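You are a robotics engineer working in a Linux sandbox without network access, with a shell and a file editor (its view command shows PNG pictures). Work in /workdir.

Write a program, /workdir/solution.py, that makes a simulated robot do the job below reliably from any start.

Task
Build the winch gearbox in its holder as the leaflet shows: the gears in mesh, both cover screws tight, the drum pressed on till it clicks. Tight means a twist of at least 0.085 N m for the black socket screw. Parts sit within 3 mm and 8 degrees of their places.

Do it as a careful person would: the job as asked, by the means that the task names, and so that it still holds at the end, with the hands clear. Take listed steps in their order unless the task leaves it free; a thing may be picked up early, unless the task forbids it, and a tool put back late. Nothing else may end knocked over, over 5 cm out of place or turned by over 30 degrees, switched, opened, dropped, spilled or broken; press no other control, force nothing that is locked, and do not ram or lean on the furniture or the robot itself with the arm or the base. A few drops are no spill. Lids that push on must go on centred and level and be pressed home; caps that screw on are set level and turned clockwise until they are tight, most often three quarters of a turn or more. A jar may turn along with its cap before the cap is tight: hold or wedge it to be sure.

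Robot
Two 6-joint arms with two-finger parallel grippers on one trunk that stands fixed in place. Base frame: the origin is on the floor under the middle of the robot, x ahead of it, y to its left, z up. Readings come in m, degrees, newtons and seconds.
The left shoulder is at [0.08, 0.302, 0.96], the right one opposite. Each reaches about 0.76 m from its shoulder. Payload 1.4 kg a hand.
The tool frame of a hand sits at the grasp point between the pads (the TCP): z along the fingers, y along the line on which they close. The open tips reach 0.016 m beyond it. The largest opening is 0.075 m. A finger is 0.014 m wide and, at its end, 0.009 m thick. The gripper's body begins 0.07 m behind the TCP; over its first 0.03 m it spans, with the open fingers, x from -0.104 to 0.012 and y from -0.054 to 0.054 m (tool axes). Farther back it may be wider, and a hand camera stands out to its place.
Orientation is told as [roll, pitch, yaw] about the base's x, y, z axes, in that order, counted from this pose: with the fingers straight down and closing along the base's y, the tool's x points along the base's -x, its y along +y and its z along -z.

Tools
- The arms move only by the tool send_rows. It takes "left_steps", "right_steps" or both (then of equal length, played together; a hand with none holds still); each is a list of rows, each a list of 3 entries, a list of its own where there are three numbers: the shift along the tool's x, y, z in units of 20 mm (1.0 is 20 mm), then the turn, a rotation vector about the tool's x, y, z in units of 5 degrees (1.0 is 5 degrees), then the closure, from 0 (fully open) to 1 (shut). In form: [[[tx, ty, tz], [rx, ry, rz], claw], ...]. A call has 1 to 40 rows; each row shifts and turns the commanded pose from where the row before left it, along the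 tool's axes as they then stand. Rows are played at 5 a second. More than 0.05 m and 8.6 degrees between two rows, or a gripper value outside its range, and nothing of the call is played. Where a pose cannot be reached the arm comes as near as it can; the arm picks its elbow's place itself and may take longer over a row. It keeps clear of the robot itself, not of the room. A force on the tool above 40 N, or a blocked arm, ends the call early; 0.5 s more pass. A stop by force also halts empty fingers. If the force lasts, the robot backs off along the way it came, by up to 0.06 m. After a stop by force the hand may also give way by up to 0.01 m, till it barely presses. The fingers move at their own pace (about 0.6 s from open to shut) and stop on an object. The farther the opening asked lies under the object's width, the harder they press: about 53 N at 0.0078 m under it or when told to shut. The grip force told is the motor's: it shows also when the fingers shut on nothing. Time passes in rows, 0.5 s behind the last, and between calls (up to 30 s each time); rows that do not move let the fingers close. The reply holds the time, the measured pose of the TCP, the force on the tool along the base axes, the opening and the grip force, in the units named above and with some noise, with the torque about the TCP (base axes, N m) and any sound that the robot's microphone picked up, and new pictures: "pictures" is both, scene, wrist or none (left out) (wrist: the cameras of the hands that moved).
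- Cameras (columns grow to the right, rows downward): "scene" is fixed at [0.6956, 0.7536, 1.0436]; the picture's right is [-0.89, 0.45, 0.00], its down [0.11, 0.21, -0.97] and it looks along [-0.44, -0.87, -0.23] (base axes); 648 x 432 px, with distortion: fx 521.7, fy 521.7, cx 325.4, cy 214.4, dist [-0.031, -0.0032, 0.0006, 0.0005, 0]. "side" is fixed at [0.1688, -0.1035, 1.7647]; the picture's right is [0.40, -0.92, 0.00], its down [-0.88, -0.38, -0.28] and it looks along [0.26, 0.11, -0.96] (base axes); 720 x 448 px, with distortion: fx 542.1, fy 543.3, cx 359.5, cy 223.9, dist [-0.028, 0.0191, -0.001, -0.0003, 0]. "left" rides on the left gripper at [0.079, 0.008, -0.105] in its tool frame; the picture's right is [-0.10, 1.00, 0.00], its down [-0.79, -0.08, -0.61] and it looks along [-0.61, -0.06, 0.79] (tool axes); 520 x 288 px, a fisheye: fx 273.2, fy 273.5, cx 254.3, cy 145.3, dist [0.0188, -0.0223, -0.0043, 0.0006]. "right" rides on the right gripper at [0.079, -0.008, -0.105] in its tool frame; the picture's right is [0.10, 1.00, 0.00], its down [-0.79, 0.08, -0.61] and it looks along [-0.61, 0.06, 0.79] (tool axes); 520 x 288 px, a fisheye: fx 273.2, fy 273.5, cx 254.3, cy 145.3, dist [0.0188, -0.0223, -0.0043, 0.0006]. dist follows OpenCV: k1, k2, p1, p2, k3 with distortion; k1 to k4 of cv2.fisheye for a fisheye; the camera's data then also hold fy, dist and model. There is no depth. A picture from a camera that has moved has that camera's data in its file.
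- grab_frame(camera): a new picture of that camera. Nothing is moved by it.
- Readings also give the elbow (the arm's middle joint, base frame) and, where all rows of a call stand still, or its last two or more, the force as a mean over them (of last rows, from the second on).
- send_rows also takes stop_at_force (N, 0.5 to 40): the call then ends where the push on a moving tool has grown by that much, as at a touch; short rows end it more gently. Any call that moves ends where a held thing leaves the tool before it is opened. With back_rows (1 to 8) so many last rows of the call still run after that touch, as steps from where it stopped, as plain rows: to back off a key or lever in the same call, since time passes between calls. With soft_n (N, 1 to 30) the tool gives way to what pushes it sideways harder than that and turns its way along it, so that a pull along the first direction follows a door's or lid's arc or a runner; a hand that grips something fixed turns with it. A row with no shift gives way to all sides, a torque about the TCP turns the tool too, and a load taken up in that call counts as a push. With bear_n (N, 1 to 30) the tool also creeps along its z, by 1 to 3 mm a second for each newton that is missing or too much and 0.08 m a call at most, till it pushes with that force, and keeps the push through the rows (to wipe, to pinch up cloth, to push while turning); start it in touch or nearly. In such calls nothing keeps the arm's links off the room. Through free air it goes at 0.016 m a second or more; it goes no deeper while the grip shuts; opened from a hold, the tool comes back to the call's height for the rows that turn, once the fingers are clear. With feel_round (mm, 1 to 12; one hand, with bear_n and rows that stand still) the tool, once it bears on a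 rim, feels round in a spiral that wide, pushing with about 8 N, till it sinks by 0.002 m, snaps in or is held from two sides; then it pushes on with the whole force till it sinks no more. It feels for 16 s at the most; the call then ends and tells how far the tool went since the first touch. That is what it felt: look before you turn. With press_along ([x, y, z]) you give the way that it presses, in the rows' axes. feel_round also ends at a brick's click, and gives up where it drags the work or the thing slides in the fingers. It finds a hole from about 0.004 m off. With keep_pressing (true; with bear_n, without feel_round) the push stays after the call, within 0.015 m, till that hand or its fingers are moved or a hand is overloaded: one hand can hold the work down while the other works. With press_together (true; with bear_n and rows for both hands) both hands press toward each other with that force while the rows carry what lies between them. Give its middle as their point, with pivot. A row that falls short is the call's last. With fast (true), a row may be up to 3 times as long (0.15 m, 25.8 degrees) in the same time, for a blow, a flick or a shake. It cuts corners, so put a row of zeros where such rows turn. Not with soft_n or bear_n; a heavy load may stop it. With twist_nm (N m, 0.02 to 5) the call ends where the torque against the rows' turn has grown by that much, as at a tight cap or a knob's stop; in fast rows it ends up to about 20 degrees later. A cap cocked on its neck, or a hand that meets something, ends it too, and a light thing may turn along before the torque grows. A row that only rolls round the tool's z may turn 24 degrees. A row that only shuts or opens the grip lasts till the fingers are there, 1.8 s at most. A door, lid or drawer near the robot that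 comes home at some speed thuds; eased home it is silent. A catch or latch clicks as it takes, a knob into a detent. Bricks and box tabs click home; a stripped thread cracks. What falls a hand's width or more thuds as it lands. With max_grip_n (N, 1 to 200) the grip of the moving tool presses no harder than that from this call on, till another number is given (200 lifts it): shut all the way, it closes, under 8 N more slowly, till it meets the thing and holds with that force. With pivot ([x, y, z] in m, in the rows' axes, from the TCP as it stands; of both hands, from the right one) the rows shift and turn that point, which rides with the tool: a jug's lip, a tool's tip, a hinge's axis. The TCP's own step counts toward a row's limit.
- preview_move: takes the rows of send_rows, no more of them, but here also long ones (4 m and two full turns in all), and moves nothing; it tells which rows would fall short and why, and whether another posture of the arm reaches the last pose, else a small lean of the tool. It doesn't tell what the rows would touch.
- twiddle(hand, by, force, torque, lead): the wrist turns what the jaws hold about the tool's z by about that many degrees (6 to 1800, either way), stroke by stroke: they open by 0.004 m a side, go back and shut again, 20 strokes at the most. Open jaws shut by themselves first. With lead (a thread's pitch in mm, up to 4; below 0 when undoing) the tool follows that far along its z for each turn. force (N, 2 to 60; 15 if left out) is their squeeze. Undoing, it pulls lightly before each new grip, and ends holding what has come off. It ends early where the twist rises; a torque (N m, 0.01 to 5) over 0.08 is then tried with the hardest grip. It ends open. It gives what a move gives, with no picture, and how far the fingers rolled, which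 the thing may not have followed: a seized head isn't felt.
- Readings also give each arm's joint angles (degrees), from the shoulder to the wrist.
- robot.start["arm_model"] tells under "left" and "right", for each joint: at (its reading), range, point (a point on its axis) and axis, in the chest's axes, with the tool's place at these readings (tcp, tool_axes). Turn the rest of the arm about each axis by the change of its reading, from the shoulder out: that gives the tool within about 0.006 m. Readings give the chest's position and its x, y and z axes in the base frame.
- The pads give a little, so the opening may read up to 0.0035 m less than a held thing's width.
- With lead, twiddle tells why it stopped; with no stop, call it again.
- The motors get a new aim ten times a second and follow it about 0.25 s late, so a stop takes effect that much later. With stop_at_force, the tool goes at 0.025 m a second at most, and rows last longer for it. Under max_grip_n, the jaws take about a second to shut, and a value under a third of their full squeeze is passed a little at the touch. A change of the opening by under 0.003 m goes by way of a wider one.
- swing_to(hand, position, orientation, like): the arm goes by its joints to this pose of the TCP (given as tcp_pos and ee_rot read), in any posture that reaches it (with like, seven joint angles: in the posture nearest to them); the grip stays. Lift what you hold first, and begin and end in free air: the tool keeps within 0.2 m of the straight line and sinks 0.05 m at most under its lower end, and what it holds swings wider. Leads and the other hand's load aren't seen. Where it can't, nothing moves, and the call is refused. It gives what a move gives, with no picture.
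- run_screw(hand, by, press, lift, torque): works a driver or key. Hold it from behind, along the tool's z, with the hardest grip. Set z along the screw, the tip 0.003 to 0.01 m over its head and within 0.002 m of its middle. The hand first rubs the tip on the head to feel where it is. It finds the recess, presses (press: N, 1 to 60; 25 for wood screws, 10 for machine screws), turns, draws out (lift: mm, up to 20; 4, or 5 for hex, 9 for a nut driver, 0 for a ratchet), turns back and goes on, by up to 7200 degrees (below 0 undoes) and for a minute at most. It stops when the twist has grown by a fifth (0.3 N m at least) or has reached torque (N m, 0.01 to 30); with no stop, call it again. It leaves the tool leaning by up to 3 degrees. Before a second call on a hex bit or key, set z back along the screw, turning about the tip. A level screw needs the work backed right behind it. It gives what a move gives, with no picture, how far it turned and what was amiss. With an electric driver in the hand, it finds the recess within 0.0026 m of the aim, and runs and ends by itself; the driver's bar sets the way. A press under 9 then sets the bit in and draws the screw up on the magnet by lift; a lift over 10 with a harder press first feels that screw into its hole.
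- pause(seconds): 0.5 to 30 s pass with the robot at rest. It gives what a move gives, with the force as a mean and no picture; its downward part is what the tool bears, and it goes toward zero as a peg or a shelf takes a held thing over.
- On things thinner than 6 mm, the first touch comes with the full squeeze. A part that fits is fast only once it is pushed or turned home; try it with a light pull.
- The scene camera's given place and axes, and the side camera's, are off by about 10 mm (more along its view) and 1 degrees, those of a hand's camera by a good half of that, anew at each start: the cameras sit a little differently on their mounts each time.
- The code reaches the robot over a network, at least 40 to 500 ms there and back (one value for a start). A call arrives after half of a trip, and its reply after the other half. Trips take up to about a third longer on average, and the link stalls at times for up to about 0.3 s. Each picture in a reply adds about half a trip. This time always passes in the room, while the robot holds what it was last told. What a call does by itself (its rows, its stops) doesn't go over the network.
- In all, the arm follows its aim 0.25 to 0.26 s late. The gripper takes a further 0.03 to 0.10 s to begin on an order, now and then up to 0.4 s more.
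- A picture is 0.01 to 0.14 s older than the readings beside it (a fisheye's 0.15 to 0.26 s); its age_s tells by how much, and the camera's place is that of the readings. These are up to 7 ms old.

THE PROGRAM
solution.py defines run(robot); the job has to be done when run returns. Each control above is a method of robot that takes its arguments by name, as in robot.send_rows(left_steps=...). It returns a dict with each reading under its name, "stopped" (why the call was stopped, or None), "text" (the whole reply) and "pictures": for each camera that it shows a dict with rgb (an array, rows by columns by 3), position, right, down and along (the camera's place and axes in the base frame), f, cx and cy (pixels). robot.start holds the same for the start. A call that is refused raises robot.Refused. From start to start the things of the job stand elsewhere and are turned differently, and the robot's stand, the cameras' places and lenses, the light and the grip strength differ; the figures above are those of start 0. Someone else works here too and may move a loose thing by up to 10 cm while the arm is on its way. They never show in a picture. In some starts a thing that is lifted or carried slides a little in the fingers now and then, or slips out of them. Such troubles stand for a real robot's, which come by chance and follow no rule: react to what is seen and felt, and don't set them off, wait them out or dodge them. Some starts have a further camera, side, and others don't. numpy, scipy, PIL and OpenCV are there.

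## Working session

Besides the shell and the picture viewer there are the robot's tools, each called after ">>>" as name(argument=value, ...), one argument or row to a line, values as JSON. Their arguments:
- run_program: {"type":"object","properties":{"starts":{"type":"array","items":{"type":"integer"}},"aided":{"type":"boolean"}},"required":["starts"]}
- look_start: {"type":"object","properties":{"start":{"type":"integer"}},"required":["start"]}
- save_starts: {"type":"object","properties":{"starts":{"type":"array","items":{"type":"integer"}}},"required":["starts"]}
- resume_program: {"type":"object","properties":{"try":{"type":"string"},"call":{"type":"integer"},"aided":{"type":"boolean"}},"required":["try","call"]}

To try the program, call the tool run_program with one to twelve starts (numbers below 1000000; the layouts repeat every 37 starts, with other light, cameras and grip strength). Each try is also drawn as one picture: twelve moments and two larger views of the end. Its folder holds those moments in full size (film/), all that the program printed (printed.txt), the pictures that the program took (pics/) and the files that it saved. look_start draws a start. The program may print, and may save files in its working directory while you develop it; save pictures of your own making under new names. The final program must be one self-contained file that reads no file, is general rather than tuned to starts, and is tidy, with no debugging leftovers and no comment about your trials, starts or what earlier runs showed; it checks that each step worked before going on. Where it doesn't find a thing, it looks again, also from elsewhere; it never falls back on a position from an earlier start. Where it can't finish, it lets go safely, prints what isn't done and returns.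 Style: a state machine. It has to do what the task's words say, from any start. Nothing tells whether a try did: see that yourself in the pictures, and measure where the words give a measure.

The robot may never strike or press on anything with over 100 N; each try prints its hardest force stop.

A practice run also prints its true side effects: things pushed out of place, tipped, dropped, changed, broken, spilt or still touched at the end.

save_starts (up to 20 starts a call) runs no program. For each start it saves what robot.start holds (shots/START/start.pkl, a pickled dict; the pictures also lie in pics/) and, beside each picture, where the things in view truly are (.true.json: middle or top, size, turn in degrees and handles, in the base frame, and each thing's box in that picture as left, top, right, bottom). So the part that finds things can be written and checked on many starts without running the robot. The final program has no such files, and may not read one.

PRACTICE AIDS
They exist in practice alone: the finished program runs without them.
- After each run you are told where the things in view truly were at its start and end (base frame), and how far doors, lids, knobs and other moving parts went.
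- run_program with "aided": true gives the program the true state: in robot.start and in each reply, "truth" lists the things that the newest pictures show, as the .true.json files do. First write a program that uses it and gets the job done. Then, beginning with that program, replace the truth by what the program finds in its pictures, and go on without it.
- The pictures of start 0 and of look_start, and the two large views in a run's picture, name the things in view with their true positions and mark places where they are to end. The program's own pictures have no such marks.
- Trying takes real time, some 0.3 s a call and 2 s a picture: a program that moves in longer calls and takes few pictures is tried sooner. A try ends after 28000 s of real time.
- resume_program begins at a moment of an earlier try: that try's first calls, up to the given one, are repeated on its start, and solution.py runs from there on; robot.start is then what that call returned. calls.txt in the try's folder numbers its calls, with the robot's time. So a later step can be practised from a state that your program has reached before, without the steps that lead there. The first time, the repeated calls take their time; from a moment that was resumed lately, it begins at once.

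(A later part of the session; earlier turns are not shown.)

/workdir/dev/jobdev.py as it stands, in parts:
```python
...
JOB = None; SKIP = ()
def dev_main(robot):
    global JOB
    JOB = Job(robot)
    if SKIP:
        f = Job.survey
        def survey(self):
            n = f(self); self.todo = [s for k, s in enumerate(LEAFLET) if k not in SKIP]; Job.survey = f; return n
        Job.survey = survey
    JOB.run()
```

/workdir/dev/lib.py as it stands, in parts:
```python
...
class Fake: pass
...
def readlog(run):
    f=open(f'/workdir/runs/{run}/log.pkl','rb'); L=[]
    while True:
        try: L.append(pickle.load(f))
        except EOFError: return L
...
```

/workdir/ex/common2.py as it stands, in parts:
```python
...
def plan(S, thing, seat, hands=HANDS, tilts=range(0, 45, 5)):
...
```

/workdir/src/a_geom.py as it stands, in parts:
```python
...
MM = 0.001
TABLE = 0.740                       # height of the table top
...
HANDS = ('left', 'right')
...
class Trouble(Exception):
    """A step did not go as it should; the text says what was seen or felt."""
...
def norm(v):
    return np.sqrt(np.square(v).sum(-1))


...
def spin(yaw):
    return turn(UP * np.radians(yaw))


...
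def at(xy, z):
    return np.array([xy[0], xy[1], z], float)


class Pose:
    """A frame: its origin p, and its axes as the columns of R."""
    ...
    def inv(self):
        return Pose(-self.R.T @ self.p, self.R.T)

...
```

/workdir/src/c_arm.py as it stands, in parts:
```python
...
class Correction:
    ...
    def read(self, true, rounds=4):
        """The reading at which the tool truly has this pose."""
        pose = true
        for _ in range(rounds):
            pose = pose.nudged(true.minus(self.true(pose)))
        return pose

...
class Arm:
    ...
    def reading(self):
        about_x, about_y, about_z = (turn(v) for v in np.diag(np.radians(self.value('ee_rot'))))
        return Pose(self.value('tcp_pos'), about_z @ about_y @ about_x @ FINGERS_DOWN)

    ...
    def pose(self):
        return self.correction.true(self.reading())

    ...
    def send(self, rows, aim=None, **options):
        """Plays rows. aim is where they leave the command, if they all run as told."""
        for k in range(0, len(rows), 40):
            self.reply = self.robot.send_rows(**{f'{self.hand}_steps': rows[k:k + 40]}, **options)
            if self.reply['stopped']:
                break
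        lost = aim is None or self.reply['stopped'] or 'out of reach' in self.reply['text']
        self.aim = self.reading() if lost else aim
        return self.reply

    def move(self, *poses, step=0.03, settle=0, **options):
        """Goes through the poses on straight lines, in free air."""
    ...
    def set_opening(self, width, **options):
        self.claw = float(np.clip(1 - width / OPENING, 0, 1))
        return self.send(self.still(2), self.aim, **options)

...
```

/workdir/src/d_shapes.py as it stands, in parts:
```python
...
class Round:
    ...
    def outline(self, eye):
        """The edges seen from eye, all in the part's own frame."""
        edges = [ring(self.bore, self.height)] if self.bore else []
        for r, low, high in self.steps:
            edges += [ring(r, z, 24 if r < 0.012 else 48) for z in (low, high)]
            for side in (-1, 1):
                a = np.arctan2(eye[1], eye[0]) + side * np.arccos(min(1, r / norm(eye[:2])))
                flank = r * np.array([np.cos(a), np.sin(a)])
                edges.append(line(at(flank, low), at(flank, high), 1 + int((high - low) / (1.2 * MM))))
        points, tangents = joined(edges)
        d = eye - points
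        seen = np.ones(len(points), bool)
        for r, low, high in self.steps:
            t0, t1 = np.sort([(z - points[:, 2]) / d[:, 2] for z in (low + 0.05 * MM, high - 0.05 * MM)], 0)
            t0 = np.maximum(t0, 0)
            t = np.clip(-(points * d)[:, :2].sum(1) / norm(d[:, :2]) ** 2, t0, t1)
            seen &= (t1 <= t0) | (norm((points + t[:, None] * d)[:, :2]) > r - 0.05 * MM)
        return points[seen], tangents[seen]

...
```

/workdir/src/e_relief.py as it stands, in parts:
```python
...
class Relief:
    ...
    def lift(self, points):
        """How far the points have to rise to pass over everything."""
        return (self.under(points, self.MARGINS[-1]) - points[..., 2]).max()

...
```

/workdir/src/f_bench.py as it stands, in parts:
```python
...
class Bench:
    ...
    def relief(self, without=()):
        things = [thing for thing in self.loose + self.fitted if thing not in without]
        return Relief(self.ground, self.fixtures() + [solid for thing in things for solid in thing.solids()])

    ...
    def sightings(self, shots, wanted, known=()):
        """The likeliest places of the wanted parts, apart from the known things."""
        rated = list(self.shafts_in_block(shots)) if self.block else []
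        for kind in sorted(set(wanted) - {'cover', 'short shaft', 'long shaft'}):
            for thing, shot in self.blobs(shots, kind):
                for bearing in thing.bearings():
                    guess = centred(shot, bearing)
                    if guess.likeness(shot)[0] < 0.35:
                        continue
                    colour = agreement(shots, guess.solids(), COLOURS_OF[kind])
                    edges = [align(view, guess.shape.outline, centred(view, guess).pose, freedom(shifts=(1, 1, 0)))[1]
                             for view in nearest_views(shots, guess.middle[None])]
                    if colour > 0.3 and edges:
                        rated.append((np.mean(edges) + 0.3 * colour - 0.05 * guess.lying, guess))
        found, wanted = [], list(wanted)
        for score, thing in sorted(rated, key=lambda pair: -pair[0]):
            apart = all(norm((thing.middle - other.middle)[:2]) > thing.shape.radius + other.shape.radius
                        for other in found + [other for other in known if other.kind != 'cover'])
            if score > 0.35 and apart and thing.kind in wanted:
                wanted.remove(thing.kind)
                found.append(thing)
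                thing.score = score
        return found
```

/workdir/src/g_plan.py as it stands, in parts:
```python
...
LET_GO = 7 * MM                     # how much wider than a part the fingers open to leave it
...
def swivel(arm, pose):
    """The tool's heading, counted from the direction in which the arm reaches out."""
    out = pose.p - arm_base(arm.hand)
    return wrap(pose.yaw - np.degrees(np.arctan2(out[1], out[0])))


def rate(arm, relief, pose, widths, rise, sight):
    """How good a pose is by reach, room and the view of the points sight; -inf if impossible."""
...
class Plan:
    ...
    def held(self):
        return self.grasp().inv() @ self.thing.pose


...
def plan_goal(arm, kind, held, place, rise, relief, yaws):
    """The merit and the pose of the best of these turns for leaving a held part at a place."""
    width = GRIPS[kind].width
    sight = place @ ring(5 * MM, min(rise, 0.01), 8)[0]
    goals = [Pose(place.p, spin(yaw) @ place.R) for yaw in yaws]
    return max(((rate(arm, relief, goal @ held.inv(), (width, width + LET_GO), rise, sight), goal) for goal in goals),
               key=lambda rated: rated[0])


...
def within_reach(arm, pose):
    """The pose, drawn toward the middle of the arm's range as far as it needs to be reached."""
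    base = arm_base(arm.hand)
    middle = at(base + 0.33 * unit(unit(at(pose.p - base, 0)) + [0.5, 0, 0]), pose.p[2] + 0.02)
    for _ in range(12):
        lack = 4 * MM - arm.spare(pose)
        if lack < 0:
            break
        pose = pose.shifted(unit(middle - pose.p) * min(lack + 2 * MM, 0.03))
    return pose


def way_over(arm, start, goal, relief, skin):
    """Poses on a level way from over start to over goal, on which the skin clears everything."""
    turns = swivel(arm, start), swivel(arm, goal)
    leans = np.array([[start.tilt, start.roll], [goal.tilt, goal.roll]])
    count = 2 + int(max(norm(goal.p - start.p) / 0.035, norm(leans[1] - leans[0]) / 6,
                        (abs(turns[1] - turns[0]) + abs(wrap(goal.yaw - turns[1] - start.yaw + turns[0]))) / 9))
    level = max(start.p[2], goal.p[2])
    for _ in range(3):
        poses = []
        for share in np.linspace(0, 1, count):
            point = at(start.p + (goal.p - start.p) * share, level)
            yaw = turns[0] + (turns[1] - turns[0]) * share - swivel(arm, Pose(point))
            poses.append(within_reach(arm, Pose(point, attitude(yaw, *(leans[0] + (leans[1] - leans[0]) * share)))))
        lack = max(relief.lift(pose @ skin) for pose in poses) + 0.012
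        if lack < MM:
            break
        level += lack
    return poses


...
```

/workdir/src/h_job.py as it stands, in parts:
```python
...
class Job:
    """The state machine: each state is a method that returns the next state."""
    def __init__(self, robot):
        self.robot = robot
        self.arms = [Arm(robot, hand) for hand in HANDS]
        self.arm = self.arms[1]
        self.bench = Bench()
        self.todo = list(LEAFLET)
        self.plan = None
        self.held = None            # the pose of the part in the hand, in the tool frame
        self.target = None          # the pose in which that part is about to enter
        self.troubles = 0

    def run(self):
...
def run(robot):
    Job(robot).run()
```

```bash
cd /workdir && cat dev/harness.py dev/lib.py; ls runs | tail -5; ls runs/027_start2 | head -30; cut -c1-230 runs/027_start2/log.txt | grep -v "travel move" | head -120
```

```text
# ---- dev only ----
import pickle, sys, io, time, traceback
np.set_printoptions(precision=4, suppress=True, linewidth=200)
_G = globals()
class Rec:
    def __init__(s, robot):
        s.r = robot; s.log = [('start', {}, robot.start)]; s.Refused = robot.Refused; s.start = robot.start
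        s.base = 0; s.f = open('log.pkl', 'wb'); pickle.dump(s.log[0], s.f); s.n = 0; s.t = 0; s.truth = {}
    def __getattr__(s, n):
        def f(**k):
            try:
                o = getattr(s.r, n)(**k)
            finally:
                s.n += 1
            pickle.dump((n, k, o), s.f); s.f.flush(); s.t = o.get('t', s.t)
            if o.get('truth'): s.truth = o['truth']
            if o.get('stopped'): L('   STOP', o['stopped'][:90])
            return o
        return f
_logf = open('log.txt', 'w'); REC = None
def L(*a):
    print(f'{REC.base+REC.n:4d} {REC.t:6.1f}', *[f'{v:.2f}' if isinstance(v, (float, np.floating)) else v for v in a], file=_logf, flush=True)
def mm(v): return np.round(np.asarray(v) * 1e3, 1)
def dm(v): return np.round(np.asarray(v) * ([57.3] * 3 + [1e3] * 3), 1)
class _P(pickle.Pickler):
    def persistent_id(s, o):
        if o is REC: return 'robot'
        if isinstance(o, type) and _G.get(o.__name__) is o: return 'c:' + o.__name__
        if callable(o) and _G.get(getattr(o, '__name__', '')) is o: return 'c:' + o.__name__
        for k, v in SHAPES.items():
            if o is v: return 's:' + k
    def reducer_override(s, o):
        if not isinstance(o, type) and _G.get(type(o).__name__) is type(o) and not isinstance(o, BaseException):
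            return object.__new__, (type(o),), o.__dict__
        return NotImplemented
class _U(pickle.Unpickler):
    def persistent_load(s, k):
        return REC if k == 'robot' else _G[k[2:]] if k[0] == 'c' else SHAPES[k[2:]]
def checkpoint(state, note=''):
    n = REC.base + REC.n
    with open(f'state_{n}.pkl', 'wb') as f: _P(f).dump(state)
    L('== checkpoint', note)
def restore(run, n):
    REC.base = n
    return _U(open(f'/workdir/runs/{run}/state_{n}.pkl', 'rb')).load()
_npic = [0]
def show(s, pts=(), name='', zoom=2, box=None):
    im = np.clip((s.rgb / 255) ** 0.75 * 255, 0, 255)
    x0, y0, x1, y1 = [int(v) for v in (box if box is not None else (0, 0, 520, 288))]
    im = cv2.warpAffine(im, np.array([[zoom, 0, -x0 * zoom], [0, zoom, -y0 * zoom]], float), (int((x1 - x0) * zoom), int((y1 - y0) * zoom)), flags=cv2.INTER_CUBIC)
    im = np.ascontiguousarray(np.clip(im, 0, 255).astype(np.uint8))
    for P, col in zip(pts, [(255, 255, 0), (255, 0, 255), (0, 255, 255)] * 9):
        for q in (s.project(P).reshape(-1, 2) - [x0, y0]) * zoom: cv2.circle(im, (int(round(q[0])), int(round(q[1]))), 1 if zoom > 2.5 else 0, col, -1)
    cv2.putText(im, f'{REC.base+REC.n} {name}', (2, 12), 0, .45, (255, 255, 255))
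    cv2.imwrite(f'my_{REC.base+REC.n:04d}_{_npic[0]}.png', im[..., ::-1]); _npic[0] += 1
def drawn(s, outline, pose): return pose @ outline(pose.inv() @ s.pose.p)[0]
def zoomed(s, items, name='', half=55):
    pts = [drawn(s, o, p) for o, p in items]; c = s.project(pts[0].mean(0))
    show(s, pts, name, 165 / half, (c[0] - half, c[1] - half, c[0] + half, c[1] + half))
def run(robot):
    global REC
    REC = Rec(robot)
    try:
        dev_main(REC)
    except Exception:
        L(traceback.format_exc()); print(traceback.format_exc()[-600:])
import glob,pickle,sys
_src=''.join(open(f).read() for f in sorted(glob.glob('/workdir/src/*.py')))
exec(compile(_src,'src','exec'))
np.set_printoptions(precision=4,suppress=True,linewidth=200)
def sv(f,im): cv2.imwrite(f,np.clip(im,0,255).astype(np.uint8)[...,::-1] if im.ndim==3 else im)
class Fake: pass
def replay(*fs):
    """shots of experiment logs"""
    arms=None; out=[]
    for f in fs:
        L=pickle.load(open(f,'rb'))
        if arms is None:
            r=Fake(); r.start=L[0][2]; arms={h:Arm(r,h) for h in HANDS}
            for h in HANDS:
                pics=[];w=.075
                for n,k,o in L:
                    w=o.get(h+'_gripper_width',w)
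                    if h in o.get('pictures',{}) and w>.074: pics.append(o['pictures'][h])
                arms[h].mount=camera_on_tool(pics[:4],arms[h].nominal,.0751)
        for i,(n,k,o) in enumerate(L):
            for h in HANDS:
                if h+'_tcp_pos' in o: arms[h].reply=o
                if h in o.get('pictures',{}):
                    a=arms[h]; pr=a.correction.true(camera_pose(o['pictures'][h])@a.nominal.inv())
                    s=a.look(o['pictures'][h]); s.hand=h; s.err=s.tool.minus(pr); s.name=f'{f[5:8]}:{i}'; out.append(s)
    return arms,out
def overlay(s,pts=(),zoom=2,box=None,gain=1.0):
    im=np.clip((s.rgb/255)**(0.75)*255*gain,0,255)
    if box is None: box=(0,0,520,288)
    x0,y0,x1,y1=[int(v) for v in box]
    im=cv2.warpAffine(im,np.array([[zoom,0,-x0*zoom],[0,zoom,-y0*zoom]],float),(int((x1-x0)*zoom),int((y1-y0)*zoom)),flags=cv2.INTER_CUBIC)
    im=np.ascontiguousarray(np.clip(im,0,255).astype(np.uint8))
    for P,col in pts:
        P=np.asarray(P); uv=s.project(P) if P.shape[-1]==3 else P
        for q in (uv.reshape(-1,2)-[x0,y0])*zoom: cv2.circle(im,(int(round(q[0])),int(round(q[1]))),1,col,-1)
    return im
def tile(ims,cols):
    h=max(i.shape[0] for i in ims);w=max(i.shape[1] for i in ims)
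    ims=[np.pad(i,((0,h-i.shape[0]),(0,w-i.shape[1]),(0,0))) for i in ims]; ims+=[ims[0]*0]*(-len(ims)%cols)
    return np.vstack([np.hstack(ims[i:i+cols]) for i in range(0,len(ims),cols)])
def load_shots(f):
    out=[]
    for d in pickle.load(open(f,'rb')):
        s=Shot.__new__(Shot); s.__dict__=d; out.append(s)
    return out
def ortho(s,c,half,z,res=0.2e-3,gain=1.):
    """picture laid on the level z, x up, y left"""
    xs=c[0]+np.arange(half[0],-half[0],-res); ys=c[1]+np.arange(half[1],-half[1],-res)
    P=np.stack(np.broadcast_arrays(xs[:,None],ys[None],z),-1)
    return np.clip((np.clip(sample(s.rgb,s.project(P)),0,255)/255)**.75*255*gain,0,255).astype(np.uint8)
def readlog(run):
    f=open(f'/workdir/runs/{run}/log.pkl','rb'); L=[]
    while True:
        try: L.append(pickle.load(f))
        except EOFError: return L
def text(o): return ' | '.join(l for l in o['text'].split('\n') if not any(k in l for k in ('left_','right_','chest')))
024_start0
025_start0
026_start35
027_start2
027_start29
calls.txt
film
film.png
log.pkl
log.txt
my_0037_0.png
my_0040_1.png
my_0044_2.png
my_0046_3.png
my_0056_4.png
my_0058_5.png
my_0061_6.png
my_0063_7.png
my_0065_8.png
my_0075_9.png
my_0077_10.png
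my_0081_11.png
my_0085_12.png
my_0087_13.png
my_0098_14.png
my_0109_15.png
pics
printed.txt
solution.py
   0    0.0 == orient bush
   5   12.0 == survey bush
  34   82.6    case [320.3 -59.9 740. ] -0.01 block [496.7  71.2 740. ] cover [ 399 -238  750] long shaft [497  88 748] short shaft [499 156 748] short shaft [498 122 748] bush [457 227 740] bush [328 120 740] screw [323  86 740] 
  34   82.6 == choose bush
  34   82.6    plan bush [328.  119.6 740. ] left (-48, 0, 0) 31.00 goal [320.3 -21.9 748. ] -84 step 8.18
  34   82.6 == approach bush
  37  122.8       see_thing [328.4 120.4 740. ] d [0.  0.  0.  0.4 0.1 0. ] share 0.66  ([0.338, 0.13, 0.747], 0, -169.0)
  37  122.8 == grip bush
  38  124.9          grip move 5 [328.5 118.8 766.4] F [-0. -1.  2.] w 31.20 
  39  125.8          trim 1 miss [-0.2  0.  -0.1 -0.1  0.2  0.1]
  40  125.8       see_thing [328.3 120.2 740. ] d [ 0.   0.   0.  -0.1 -0.3 -0. ] share 0.62  ([0.338, 0.13, 0.747], 0, -169.0)
  42  128.3          trim 2 miss [ 0.  -0.1  0.1 -0.3  0.1 -0.8]
  43  129.6          grip set_opening 2 [329.4 119.8 763.4] F [-2.  1.  0.] w 15.70 
  44  129.6       see_held [327.8 118.9 740. ] d [-0.4 -0.4  0.   0.4 -0.6  0. ] share 0.55  ([0.337, 0.129, 0.747], 0, -169.0)
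  44  129.6 == carry bush
  46  133.4       see_held [317.  -22.6 769.8] d [-0.5 -0.1 -0.  -0.1  0.   0.2] share 0.62  ([0.327, -0.013, 0.777], 1, 155.0)
  46  133.4       see_case [320.1 -60.  740. ] d [-0.  -0.  -0.1 -0.2 -0.1  0. ] share 0.75  
  46  133.4 == twist_in bush
  47  135.2          poise move 3 [319.2 -22.2 758.9] F [-2.  4.  0.] w 15.70 
  50  137.9          trim 3 miss [-0.  -0.   0.1  0.1  0.  -1.2]
  51  139.4          twist_in shift 4 [320.8 -21.8 754.4] F [ 2. -3.  1.] w 15.70 
  52  141.7          twist_in wiggle 8 [321.3 -22.4 751.7] F [-2.  4.  1.] w 15.70 
  52  141.7 == seat bush
  53  143.6    STOP stopped in row 5 (left hand): the force on the tool changed by as much as was asked; the c
  53  143.6          sink shift 5 [321.4 -22.6 748.9] F [ 0. -1.  2.] w 15.70 
  54  144.7          let_go set_opening 2 [322.4 -22.2 749. ] F [-1.  1.  1.] w 23.30 
  54  144.7 == inspect bush
  55  146.2          rise move 4 [322.5 -21.3 793.3] F [-2.  3. -1.] w 23.30 
  56  146.2       see_case [319.9 -60.4 740. ] d [ 0.   0.  -0.2 -0.3 -0.4  0. ] share 0.72  
  56  146.2       inspect [319.7 -22.4 749. ] d [ 0.3 -0.4  0.  -0.3 -0.  -3. ] share 0.36  ([0.329, -0.013, 0.755], 0, 155.0)
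  56  146.2 == choose bush
  56  146.2    plan bush [211.7 113.1 740. ] left (-60, 0, 0) 31.00 goal [319.9 -52.4 748. ] -60 step 9.36
  56  146.2 == approach bush
  58  151.3       see_thing [212.5 111.5 740. ] d [ 0.   0.   0.   0.1 -0.5  0. ] share 0.61  ([0.222, 0.121, 0.747], 0, 121.0)
  58  151.3 == grip bush
  59  153.3          grip move 4 [212.8 110.5 766.4] F [0. 1. 2.] w 30.80 
  60  154.2          trim 1 miss [ 0.1 -0.1  0.2 -0.4 -0.4  0.2]
  61  154.2       see_thing [212.5 111.5 740. ] d [ 0.   0.   0.  -0.1 -0.5  0. ] share 0.58  ([0.222, 0.121, 0.747], 0, 121.0)
  61  154.2          trim 0 miss [ 0.2 -0.1  0.2 -0.2  0.   0. ]
  62  156.0          grip set_opening 2 [213.1 110.6 763.8] F [-1.  0.  1.] w 15.60 
  63  156.0       see_held [211.3 110.4 740. ] d [-0.9 -0.5 -0.   0.2 -0.1  0. ] share 0.69  ([0.221, 0.12, 0.747], 1, 122.0)
  63  156.0 == carry bush
  65  160.1       see_held [321.1 -52.5 770.8] d [-0.1 -0.1  0.  -0.1 -0.3  0. ] share 0.62  ([0.331, -0.043, 0.777], 1, 122.0)
  65  160.1       see_case [320.1 -60.2 740. ] d [-0.   0.   0.2  0.2  0.1 -0. ] share 0.65  
  65  160.1 == twist_in bush
  66  162.0          poise move 4 [319.4 -52.3 758.3] F [-0.  0.  1.] w 15.60 
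  69  164.7          trim 3 miss [ 0.1 -0.   0.1  0.4 -0.5 -0.3]
  70  166.2          twist_in shift 4 [319.9 -51.6 754.8] F [ 1. -0.  4.] w 15.60 
  71  168.5          twist_in wiggle 8 [320.7 -51.9 751. ] F [-2.  4.  1.] w 15.60 
  71  168.5 == seat bush
  72  170.4    STOP stopped in row 5 (left hand): the force on the tool changed by as much as was asked; the c
  72  170.4          sink shift 5 [321.4 -51.7 750.4] F [-1.  2.  2.] w 15.60 
  73  171.7          let_go set_opening 2 [319.8 -50.5 749. ] F [-0.  0.  1.] w 23.40 
  73  171.7 == inspect bush
  74  173.0          rise move 3 [319.2 -50.4 793.7] F [-0. -1. -2.] w 23.40 
  75  173.0       see_case [319.9 -60.4 740. ] d [-0.   0.   0.1 -0.2 -0.1  0. ] share 0.66  
  75  173.0       inspect [319.6 -52.5 748. ] d [ 0.2 -0.1  0.  -0.3 -0.1 -4. ] share 0.59  ([0.329, -0.042, 0.755], 0, 121.0)
  75  173.0 == choose bush
  75  173.0    plan bush [457.3 226.9 740. ] left (-96, 0, 0) 31.00 goal [319.9 -82.4 748. ] 60 step 6.63
  75  173.0 == approach bush
  77  179.8       see_thing [457.6 225.8 740. ] d [ 0.   0.   0.   0.1 -1.   0. ] share 0.57  ([0.467, 0.236, 0.747], 0, -67.0)
  77  179.8 == grip bush
  78  182.7          grip move 8 [456.4 225.1 766.8] F [-0.  0.  0.] w 30.90 
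  80  184.5          trim 2 miss [ 0.   0.3  0.2 -1.3  0.2 -0.9]
  81  184.5       see_thing [457.4 226.4 740. ] d [ 0.   0.   0.   0.2  0.7 -0. ] share 0.65  ([0.467, 0.236, 0.747], 0, -67.0)
  83  186.8          trim 2 miss [-0.1  0.1  0.1  0.4  0.3 -0.2]
  84  188.1          grip set_opening 2 [457.5 225.7 764. ] F [ 2. -0. -0.] w 15.40 
  85  188.1       see_held [456.2 226.2 740. ] d [-0.6  0.1 -0.   0.1  1.3 -0. ] share 0.53  ([0.466, 0.237, 0.747], 1, -67.0)
  85  188.1 == carry bush
  87  196.8       see_held [318.9 -82.7 770.2] d [ 0.8 -0.5 -0.   0.1  0.   0.2] share 0.64  ([0.329, -0.073, 0.777], 1, 89.0)
  87  196.8       see_case [319.8 -60.4 740. ] d [ 0.  -0.  -0.  -0.2 -0.   0. ] share 0.75  
  87  196.8 == twist_in bush
  88  198.6          poise move 3 [320.2 -81.4 759. ] F [-0.  2.  2.] w 15.40 
  91  201.3          trim 3 miss [ 0.   0.1  0.1 -0.8  0.3 -1.5]
  92  202.8          twist_in shift 4 [319.3 -82.2 754.2] F [ 0. -0.  3.] w 15.40 
  93  203.9          twist_in wiggle 8 [318.  -83.  753.9] F [ 2. -0.  6.] w 15.40 left hand out of reach, approached as far as the arm can: row 2 (row 2: joint 6 at its end (1 is at the shoulder); short by 0.001 m and 5.0 degrees
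  94  204.8          twist_in wiggle 8 [318.5 -82.7 754.1] F [ 2. -1.  6.] w 15.40 left hand out of reach, approached as far as the arm can: row 1 (row 1: joint 6 at its end (1 is at the shoulder); short by 0.001 m and 7.0 degrees
  95  205.8          twist_in wiggle 8 [319.  -82.3 753.8] F [ 1. -1.  6.] w 15.40 left hand out of reach, approached as far as the arm can: row 1 (row 1: joint 6 at its end (1 is at the shoulder); short by 0.001 m and 7.0 degrees
  96  206.7          twist_in wiggle 8 [319.7 -82.  754.3] F [-1.  2.  4.] w 15.40 left hand out of reach, approached as far as the arm can: row 1 (row 1: joint 6 at its end (1 is at the shoulder); short by 0.001 m and 7.0 degrees
  97  208.1          twist_in move 3 [321.4 -83.1 759.2] F [ 1. -3. -1.] w 15.40 
  98  208.1       see_held [321.  -84.1 758.8] d [ 0.  -0.1  0.   0.  -0.  -0.1] share 0.67  ([0.331, -0.074, 0.766], 2, 90.0)
  98  208.1       see_case [319.8 -60.4 740. ] d [-0.  -0.  -0.1  0.  -0.  -0. ] share 0.74  
  99  209.6          poise move 2 [321.8 -82.5 756.8] F [-4.  2.  1.] w 15.40 
 102  212.3          trim 3 miss [ 0.  -0.1  0.   0.1 -0.7  0.1]
 103  213.8          twist_in shift 4 [319.1 -81.5 755. ] F [-1. -1.  1.] w 15.40 
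 104  215.1          twist_in wiggle 8 [319.5 -81.6 754.4] F [ 3. -2.  4.] w 15.40 left hand out of reach, approached as far as the arm can: row 2 (row 2: joint 6 at its end (1 is at the shoulder); short by 0.001 m and 5.0 degrees
 105  216.0          twist_in wiggle 8 [319.5 -81.6 754.4] F [ 2. -2.  5.] w 15.40 left hand out of reach, approached as far as the arm can: row 1 (row 1: joint 6 at its end (1 is at the shoulder); short by 0.001 m and 7.0 degrees
 106  217.0          twist_in wiggle 8 [320.2 -80.6 754.5] F [ 2. -2.  5.] w 15.40 left hand out of reach, approached as far as the arm can: row 1 (row 1: joint 6 at its end (1 is at the shoulder); short by 0.002 m and 7.0 degrees
 107  218.0          twist_in wiggle 8 [320.9 -80.3 754.4] F [ 2. -2.  3.] w 15.40 left hand out of reach, approached as far as the arm can: row 1 (row 1: joint 6 at its end (1 is at the shoulder); short by 0.001 m and 7.0 degrees
 108  219.3          twist_in move 3 [320.6 -82.5 760.1] F [-3.  3.  1.] w 15.40 
 109  219.3       see_held [320.8 -83.1 760.4] d [ 0.3 -0.2 -0.   0.1  0.1  0.1] share 0.70  ([0.33, -0.073, 0.768], 2, 90.0)
 109  219.3       see_case [319.8 -60.4 740. ] d [ 0. -0.  0.  0. -0. -0.] share 0.74  
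 110  220.9          poise move 2 [322.8 -83.8 758.7] F [-2.  1.  2.] w 0.00 
 111  221.9    STOP stopped in row 1 (left hand): the held thing left the tool; the commanded pose is now the 
 113  223.7          trim 3 miss [-0.2 -0.3  0.3  1.2 -0.7  0.3]
 114  225.2          twist_in shift 4 [319.3 -81.6 754.4] F [-3.  3.  1.] w 0.00 
 115  226.3          twist_in wiggle 8 [319.8 -82.8 753.9] F [ 3. -3.  4.] w 0.00 left hand out of reach, approached as far as the arm can: row 2 (row 2: joint 6 at its end (1 is at the shoulder); short by 0.001 m and 5.0 degrees)
 115  226.3 !! TROUBLE the fingers stand 0 mm apart on the bush
 115  226.3 == recover bush
 116  227.6          recover set_opening 2 [321.2 -80.1 776.9] F [0. 0. 1.] w 31.00 
 116  227.6 == search bush
 122  247.1    case [319.8 -60.4 740. ] -0.08 block [496.7  71.2 740. ] cover [ 399 -238  750] long shaft [497  88 748] short shaft [499 156 748] short shaft [498 122 748] screw [323  86 740] drum [ 525 -224  740] spacer [326 167 
 122  247.1 == survey bush
 151  308.6    case [319.8 -60.4 740. ] -0.08 block [496.7  71.1 740. ] cover [ 398 -238  750] long shaft [497  88 748] short shaft [499 156 748] short shaft [498 122 748] drum [ 525 -224  740] spacer [326 168 740] screw [323  87 
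 151  308.6 == choose bush
 151  308.6 !! TROUBLE the bush was not found
 151  308.6 == recover bush
 151  308.6 == survey bush
 180  388.8    case [319.8 -60.4 740. ] -0.08 block [496.6  71.2 740. ] cover [ 399 -238  750] long shaft [497  88 748] short shaft [499 156 748] short shaft [498 122 748] drum [ 524 -224  740] spacer [326 167 740] screw [212 -84 
 180  388.8 == choose bush
 180  388.8 !! TROUBLE the bush was not found
 180  388.8 == recover bush
 180  388.8 == survey bush
 209  471.4    case [319.8 -60.4 740. ] -0.08 block [496.7  71.2 740. ] cover [ 398 -238  750] long shaft [497  88 748] short shaft [499 156 748] short shaft [498 122 748] drum [ 525 -224  740] spacer [326 167 740] screw [212 -84 
 209  471.4 == choose bush
 209  471.4 !! TROUBLE the bush was not found
 209  471.4 == recover bush
 209  471.4 == survey bush
 238  554.4    case [319.8 -60.4 740. ] -0.08 block [496.7  71.3 740. ] cover [ 398 -238  750] long shaft [497  88 748] short shaft [499 156 748] short shaft [498 122 748] spacer [326 167 740] screw [323  86 740] drum [ 525 -224  
 238  554.4 == choose bush
```

View /workdir/start0/pics/000_side.png

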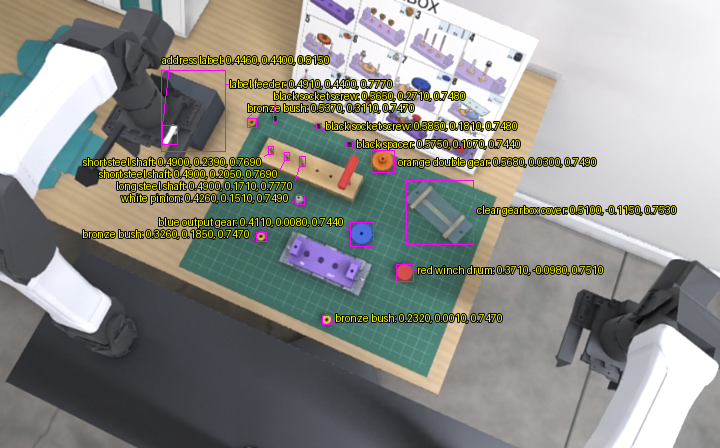

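```bash
cd /workdir && cut -c1-420 runs/027_start29/log.txt | head -20; cat > dev/t_tr.py <<'E'
from lib import *
L=readlog('027_start29')
r=Fake(); r.start=L[0][2]
for h in HANDS: print(h, r.start[h+'_tcp_pos'], r.start[h+'_ee_rot'], r.start[h+'_joint angles'])
for n,k,o in L[1:4]:
    print(n, {a:len(b) for a,b in k.items()}, o['left_tcp_pos'], o['left_ee_rot'], o['left_joint angles'])
for j in r.start['arm_model']['left']['joints'] if 'joints' in r.start['arm_model']['left'] else [r.start['arm_model']['left']]: print(j)
E
cd dev && python3 t_tr.py; cat t_plan.py truthbench.py
```

```text
   0    0.0 == orient bush
   1    6.1          travel move 26 [ 241.1 -430.2  952. ] F [0. 0. 2.] w 75.20 
   2    7.8          travel move 26 [ 310.7  138.2 1011.4] F [-4.  1. -2.] w 75.00 left hand out of reach, approached as far as the arm can: row 4 (row 4: joint 4 at its end (1 is at the shoulder); short by 0.01 m and 1.0 degrees)
   2    7.8 !! TROUBLE the hand did not get to its place
   2    7.8 == recover bush
   2    7.8 == orient bush
   3    9.0          travel move 27 [ 313.   140.1 1012.2] F [-3.  1. -2.] w 75.00 left hand out of reach, approached as far as the arm can: row 1 (row 1: joint 4 at its end (1 is at the shoulder); short by 0.035 m and 0.0 degrees)
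   3    9.0 !! TROUBLE the hand did not get to its place
   3    9.0 == recover bush
   3    9.0 == orient bush
   4   10.2          travel move 27 [ 314.9  142.  1012.2] F [-3.  2. -2.] w 75.00 left hand out of reach, approached as far as the arm can: row 1 (row 1: joint 4 at its end (1 is at the shoulder); short by 0.033 m and 0.0 degrees)
   4   10.2 !! TROUBLE the hand did not get to its place
   4   10.2 == recover bush
   4   10.2 == orient bush
   5   11.4          travel move 27 [ 317.2  144.7 1012.8] F [ 1. -1. -0.] w 75.00 left hand out of reach, approached as far as the arm can: row 1 (row 1: joint 4 at its end (1 is at the shoulder); short by 0.03 m and 0.0 degrees)
   5   11.4 !! TROUBLE the hand did not get to its place
   5   11.4 == recover bush
   5   11.4 == orient bush
   6   12.6          travel move 26 [ 323.1  150.1 1013.9] F [-3.  2. -2.] w 75.00 left hand out of reach, approached as far as the arm can: row 1 (row 1: joint 4 at its end (1 is at the shoulder); short by 0.012 m and 0.0 degrees)
   6   12.6 !! TROUBLE the hand did not get to its place
left [0.2937, 0.1617, 1.0072] [0.2, -0.3, -0.2] [26.7, 8.5, 0.0, 89.2, 82.1, 90.3, 26.5]
right [0.2614, -0.0819, 1.0004] [0.1, -0.2, 0.3] [41.7, 12.3, 0.0, 86.2, 81.3, 90.1, 41.4]
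send_rows {'right_steps': 26} [0.2937, 0.1617, 1.0072] [0.2, -0.3, -0.2] [26.7, 8.5, 0.0, 89.3, 82.1, 90.3, 26.5]
send_rows {'left_steps': 26} [0.3127, 0.1371, 1.0147] [0.1, 1.8, -5.3] [29.1, 17.3, 0.0, 77.0, 87.4, 89.4, 23.8]
send_rows {'left_steps': 27} [0.315, 0.139, 1.0155] [0.1, 1.8, -5.2] [28.6, 17.6, 0.0, 76.4, 87.7, 89.4, 23.4]
{'at': [26.69, 8.47, 0.0, 89.25, 82.13, 90.32, 26.51], 'range': [[-148.0, 173.0], [-88.0, 118.0], [0.0, 0.0], [2.0, 175.0], [-88.0, 88.0], [2.0, 178.0], [-118.0, 118.0]], 'point': [[0.06, 0.3, -0.0409], [0.0779, 0.291, 0.0], [0.0779, 0.291, 0.0], [0.1126, 0.2735, 0.2611], [0.3367, 0.1608, 0.2877], [0.3722, 0.143, 0.2138], [0.3371, 0.1609, 0.1784]], 'axis': [[0.0, 0.0, -1.0], [0.4492, 0.8934, 0.0], [0.0, 0.0, 0.0], [0.4492, 0.8934, 0.0], [0.4492, 0.8934, 0.0], [0.8934, -0.4492, 0.0027], [-0.005, -0.0038, 1.0]], 'slides': [False, False, False, False, False, False, False], 'tcp': [0.2937, 0.1616, 0.0472], 'tool_axes': [[-1.0, 0.0032, -0.005], [0.0032, 1.0, 0.0039], [0.005, 0.0038, -1.0]]}
exec(open('/workdir/dev/truthbench.py').read())
import time
for s in map(int,sys.argv[1:]):
    B,T=full_bench(s); A=fake_arms(s); t0=time.time(); o=''
    for step in LEAFLET:
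        for _ in range(2):
            th=B.of_kind(step.kind); p=best(plan_fitting(A,B,t,step) for t in th) or best(plan_staging(A,B,t,step) for t in th)
            if not p: o+=f' NONE({step.kind} {np.round(th[0].pose.p[:2],2)})'; B.loose.remove(th[0]); B.fitted.append(Thing(step.kind,B.case@Pose([0,step.place,step.seat]))); break
            if p.step:
                o+=f' {step.kind[:2]}{p.arm.hand[0].upper()}{p.angles[1]}'+'n'*int(p.opening-GRIPS[step.kind].width<.01); B.loose.remove(p.thing); B.fitted.append(Thing(step.kind,p.goal)); break
            o+=f' [{p.arm.hand[0].upper()}{p.angles}]'; p.thing.pose=p.goal
    print(s,np.round(B.case.p[:2],2),f'{time.time()-t0:.0f}s',o,flush=True)
exec(open('/workdir/dev/survey.py').read())
WANT=[s.kind for s in LEAFLET]
def truth_bench(s):
    T=layout(s); B=Bench(); B.mat[:]=True
    for t in T:
        n=t['name']; c=np.array(t['centre']); k=KINDS.get(n)
        if 'case' in n: B.case=Pose(at(c,TABLE),spin(t['yaw']+90))
        elif 'parts block' in n: B.block=Pose(at(c,TABLE),spin(t['yaw']+90))
        elif 'gearbox cover' in n: B.rest=Pose(at(c,TABLE),spin(t['yaw']+90)); B.loose.append(Thing('cover',B.rest.shifted(UP*REST_TOP)))
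        elif k: B.loose.append(Thing(k,Pose(at(c,TABLE+HOLE_FLOOR if 'shaft' in k else .756 if c[2]>.76 else TABLE))))
        elif 'feeder' in n and 'size' in t:
            m=(abs((CELLS-at(c,0))@spin(t['yaw']))[...,:2]<np.array(t['size'][:2])/2+.015).all(-1); B.ground[m]=80
    return B,T
def fake_arms(s):
    r=Fake(); r.start=pickle.load(open(f'/workdir/shots/{s}/start.pkl','rb')); A=[Arm(r,h) for h in HANDS]
    for a in A: a.mount=a.nominal
    return A
def full_bench(s):
    B,T=truth_bench(s)
    if B.case is None:
        p=pickle.load(open(f'/workdir/shots/{s}/start.pkl','rb'))['pictures']['scene']; r,g,b=p['rgb'].astype(float).transpose(2,0,1)
        m=grown(grown((b>1.45*g)&(r>1.1*g)&(b>1.15*r),-1),1); _,_,st,c=cv2.connectedComponentsWithStats(np.uint8(m)); best_=None
        for k in np.argsort(-st[1:,4])+1:
            d=np.array(p['along'])+np.array(p['right'])*(c[k][0]-p['cx'])/p['f']+np.array(p['down'])*(c[k][1]-p['cy'])/p['f']; q=p['position']+d*(.762-p['position'][2])/d[2]
            if .25<q[0]<.52 and abs(q[1])<.16: break
        B.case=Pose(at(q,TABLE))
    sh=sorted(B.of_kind('short shaft'),key=lambda t:norm(t.pose.p-B.of_kind('long shaft')[0].pose.p)); u=unit(sh[1].pose.p-B.of_kind('long shaft')[0].pose.p)
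    B.block=Pose(at(sh[1].pose.p-u*.085,TABLE),spin(np.degrees(np.arctan2(-u[0],u[1]))))
    d=CELLS-B.case.p; B.mat=(d[...,0]>-.11)&(d[...,0]<.25)&(abs(d[...,1])<.25)
    return B,T
```

```bash
cd /workdir && python3 - <<'E'
import re
def sub(f,a,b,n=1):
    s=open(f).read(); assert a in s,(f,a); open(f,'w').write(s.replace(a,b,n))
sub('src/g_plan.py',"[0.5, 0, 0]), pose.p[2] + 0.02)","[0.5, 0, 0]), min(pose.p[2] + 0.02, TABLE + 0.14))")
sub('src/g_plan.py',"""    level = max(start.p[2], goal.p[2])
    for _ in range(3):
        poses = []
        for share in np.linspace(0, 1, count):
            point = at(start.p + (goal.p - start.p) * share, level)
""","""    level = TABLE
    for _ in range(3):
        poses = []
        for share in np.linspace(0, 1, count):
            point = start.p + (goal.p - start.p) * share
            point[2] = max(point[2], level)
""")
sub('src/g_plan.py',"""        lack = max(relief.lift(pose @ skin) for pose in poses) + 0.012
        if lack < MM:
            break
        level += lack
""","""        lacks = [relief.lift(pose @ skin) + 0.012 for pose in poses]
        if max(lacks) < MM:
            break
        level = max(max(level, pose.p[2]) + lack for pose, lack in zip(poses, lacks) if lack > 0)
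""")
sub('src/g_plan.py',"""    goals = [Pose(place.p, spin(yaw) @ place.R) for yaw in yaws]
    return max(((rate(arm, relief, goal @ held.inv(), (width, width + LET_GO), rise, sight), goal) for goal in goals),
""","""    goals = [Pose(place.p, spin(yaw) @ place.R) for yaw in yaws]
    goals = [goal for goal in goals if abs(swivel(arm, goal @ held.inv())) < 88] or goals
    return max(((rate(arm, relief, goal @ held.inv(), (width, width + LET_GO), rise, sight), goal) for goal in goals),
""")
sub('src/d_shapes.py',"np.arccos(min(1, r / norm(eye[:2])))","np.arccos(r / max(r, norm(eye[:2])))")
sub('src/d_shapes.py',"/ norm(d[:, :2]) ** 2, t0, t1)","/ (norm(d[:, :2]) ** 2 + 1e-12), t0, t1)")
sub('src/c_arm.py',"""        self.aim = self.reading() if lost else aim
""","""        self.aim = self.reading() if lost else aim
        if 'left the tool' in (self.reply['stopped'] or ''):
            raise Trouble('the part has slipped out of the fingers')
""")
sub('src/f_bench.py',"                thing.score = score\n","")
sub('src/h_job.py',"""        self.held = None
        self.arm.set_opening(self.plan.opening)
        return self.search
""","""        carried, self.held = self.held and self.part, None
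        self.arm.set_opening(self.plan.opening)
        if carried:
            self.plan.thing.pose = Pose(at(carried.p, TABLE))
            if self.plan.step and norm((carried.p - self.plan.goal.p)[:2]) < 6 * MM:
                self.bench.fitted.append(self.plan.thing)
                return self.inspect
        return self.search
""")
sub('dev/jobdev.py',"    JOB.run()\n","""    JOB.run()
_recover = Job.recover; _surveys = [0]
def recover(self):
    nxt = _recover(self)
    if nxt == self.survey or self.troubles > 2:
        L('## SKIP STEP'); self.arm.set_opening(.05); self.held = None; self.troubles = 0; self.todo.pop(0); _surveys[0] += 1
        return self.choose if _surveys[0] < 4 else self.finish
    return nxt
Job.recover = recover
_search = Job.search
def search(self):
    nxt = _search(self)
    if nxt == self.survey: self.plan = None; raise Trouble('not found by search')
    return nxt
Job.search = search
""")
E
./mk.sh "dev/jobdev.py ex/e18.py"
```

```text
built
```

>>> run_program(
  starts=[2,29],
  aided=true,
)

```text
start 2: the program ran to its end; ended at 794 s after 459 calls; force stops 0; side effects: none; picture: runs/028_start2/film.png
truly, at the start (base frame, m): bronze bush middle [0.338, 0.13, 0.747], turned -169.0 degrees; short steel shaft middle [0.509, 0.165, 0.769], turned -92.0 degrees; bronze bush middle [0.467, 0.236, 0.747], turned -67.0 degrees; short steel shaft middle [0.508, 0.131, 0.769], turned -92.0 degrees; bronze bush middle [0.222, 0.121, 0.747], turned 121.0 degrees; long steel shaft middle [0.507, 0.097, 0.777], turned -92.0 degrees; black spacer middle [0.336, 0.177, 0.744], turned 119.0 degrees; orange double gear middle [0.251, -0.262, 0.749], turned 27.0 degrees; white pinion middle [0.286, 0.139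, 0.749], turned -178.0 degrees; blue output gear middle [0.249, -0.152, 0.744], turned 162.0 degrees; clear gearbox cover middle [0.408, -0.228, 0.753], turned -83.0 degrees; black socket screw middle [0.221, -0.075, 0.748], turned -142.0 degrees; black socket screw middle [0.333, 0.096, 0.748], turned 176.0 degrees; red winch drum middle [0.534, -0.214, 0.751], turned 121.0 degrees; purple gearbox case middle [0.33, -0.05, 0.763], turned -90.0 degrees; address label middle [0.446, 0.34, 0.815], turned -90.0 degrees
truly, at the end (base frame, m): bronze bush middle [0.331, -0.018, 0.757], turned 157.0 degrees; short steel shaft middle [0.331, -0.016, 0.771], turned 170.0 degrees; bronze bush middle [0.33, -0.079, 0.761], turned -26.0 degrees; short steel shaft middle [0.394, -0.029, 0.743], turned -180.0 degrees; bronze bush middle [0.33, -0.049, 0.759], turned 113.0 degrees; long steel shaft middle [0.248, -0.057, 0.743], turned 163.0 degrees; orange double gear middle [0.328, -0.042, 0.774], turned 108.0 degrees; white pinion middle [0.305, -0.006, 0.766], turned 54.0 degrees; blue output gear middle [0.327, -0.083, 0.774], turned 163.0 degrees; clear gearbox cover middle [0.408, -0.228, 0.753], turned -83.0 degrees; black socket screw middle [0.221, -0.075, 0.748], turned -142.0 degrees; black socket screw middle [0.333, 0.096, 0.748], turned 176.0 degrees; red winch drum middle [0.534, -0.214, 0.751], turned 121.0 degrees; teal mailer right inner wall middle [0.338, 0.484, 0.741], turned to -0.0 degrees (shut 90.0, open 0.0); teal mailer right front ear middle [0.262, 0.549, 0.741], turned to -0.0 degrees (shut 90.0, open 0.0); teal mailer right wall top middle [0.338, 0.513, 0.741], turned to -0.0 degrees (shut 90.0, open 0.0)
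truly, parts that move: teal mailer right inner wall turns from 90 (shut) to 0 (open) degrees: -0 at the start, -0 to -0 on the way, -0 at the end; teal mailer right front ear turns from 90 (shut) to 0 (open) degrees: -0 at the start, -0 to -0 on the way, -0 at the end; teal mailer right wall top turns from 90 (shut) to 0 (open) degrees: -0 at the start, -0 to -0 on the way, -0 at the end
take_again: the fingers stand 0 mm apart on the spacer
search: not found by search
approach: the orange gear is not where it was
take_again: the fingers stand 16 mm apart on the pinion
approach: the pinion is not where it was
take_again: the fingers stand 43 mm apart on the blue gear
search: not found by search
approach: the pinion is not where it was
approach: the pinion is not where it was
grip: the fingers stand 0 mm apart on the pinion
not done: the screw
not done: the screw
not done: the drum

start 29: the program ran to its end; ended at 695 s after 402 calls; force stops 0; side effects: none; picture: runs/028_start29/film.png
truly, at the start (base frame, m): bronze bush middle [0.477, 0.018, 0.747], turned 180.0 degrees; short steel shaft middle [0.556, 0.154, 0.769], turned -90.0 degrees; bronze bush middle [0.249, -0.124, 0.747], turned -145.0 degrees; short steel shaft middle [0.555, 0.12, 0.769], turned -90.0 degrees; bronze bush middle [0.435, 0.283, 0.747], turned -115.0 degrees; long steel shaft middle [0.555, 0.086, 0.777], turned -90.0 degrees; black spacer middle [0.253, 0.269, 0.744], turned -53.0 degrees; orange double gear middle [0.331, 0.147, 0.749], turned -96.0 degrees; white pinion middle [0.499, 0.167, 0.749], turned -164.0 degrees; blue output gear middle [0.239, 0.005, 0.744], turned -77.0 degrees; clear gearbox cover middle [0.425, -0.155, 0.753], turned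 -90.0 degrees; black socket screw middle [0.255, 0.111, 0.748], turned 110.0 degrees; black socket screw middle [0.264, -0.09, 0.748], turned -109.0 degrees; red winch drum middle [0.416, 0.032, 0.751], turned -58.0 degrees; purple gearbox case middle [0.33, 0.0, 0.763], turned -90.0 degrees; cover rest middle [0.425, -0.152, 0.745], turned -90.0 degrees
truly, at the end (base frame, m): short steel shaft middle [0.331, 0.037, 0.77], turned 102.0 degrees; bronze bush middle [0.331, 0.037, 0.755], turned -147.0 degrees; short steel shaft middle [0.331, 0.008, 0.77], turned 137.0 degrees; bronze bush middle [0.331, -0.022, 0.755], turned -17.0 degrees; long steel shaft middle [0.331, -0.023, 0.777], turned 5.0 degrees; black spacer middle [0.253, 0.269, 0.744], turned -53.0 degrees; orange double gear middle [0.331, 0.007, 0.771], turned -157.0 degrees; white pinion middle [0.499, 0.167, 0.749], turned -164.0 degrees; blue output gear middle [0.331, -0.023, 0.774], turned -78.0 degrees; clear gearbox cover middle [0.332, -0.001, 0.785], turned -90.0 degrees; black socket screw middle [0.146, 0.108, 0.05], turned 177.0 degrees; black socket screw middle [0.264, -0.09, 0.748], turned -109.0 degrees; red winch drum middle [0.416, 0.032, 0.751], turned -58.0 degrees; address label middle [0.446, 0.39, 0.815], turned -90.0 degrees; teal mailer right inner wall middle [0.338, 0.534, 0.741], turned to -0.0 degrees (shut 90.0, open 0.0); teal mailer right outer wall middle [0.338, 0.592, 0.741], turned to -0.0 degrees (shut 90.0, open 0.0)
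truly, parts that move: teal mailer right inner wall turns from 90 (shut) to 0 (open) degrees: -0 at the start, -0 to -0 on the way, -0 at the end; teal mailer right wall top turns from 90 (shut) to 0 (open) degrees: -0 at the start, -0 to -0 on the way, -0 at the end; teal mailer right outer wall turns from 90 (shut) to 0 (open) degrees: -0 at the start, -0 to -0 on the way, -0 at the end
grip: the fingers stand 0 mm apart on the spacer
search: not found by search
choose: no way was found to take the pinion
take_again: the fingers stand 3 mm apart on the cover
search: not found by search
choose: no way was found to take the screw
not done: the screw
not done: the drum
```

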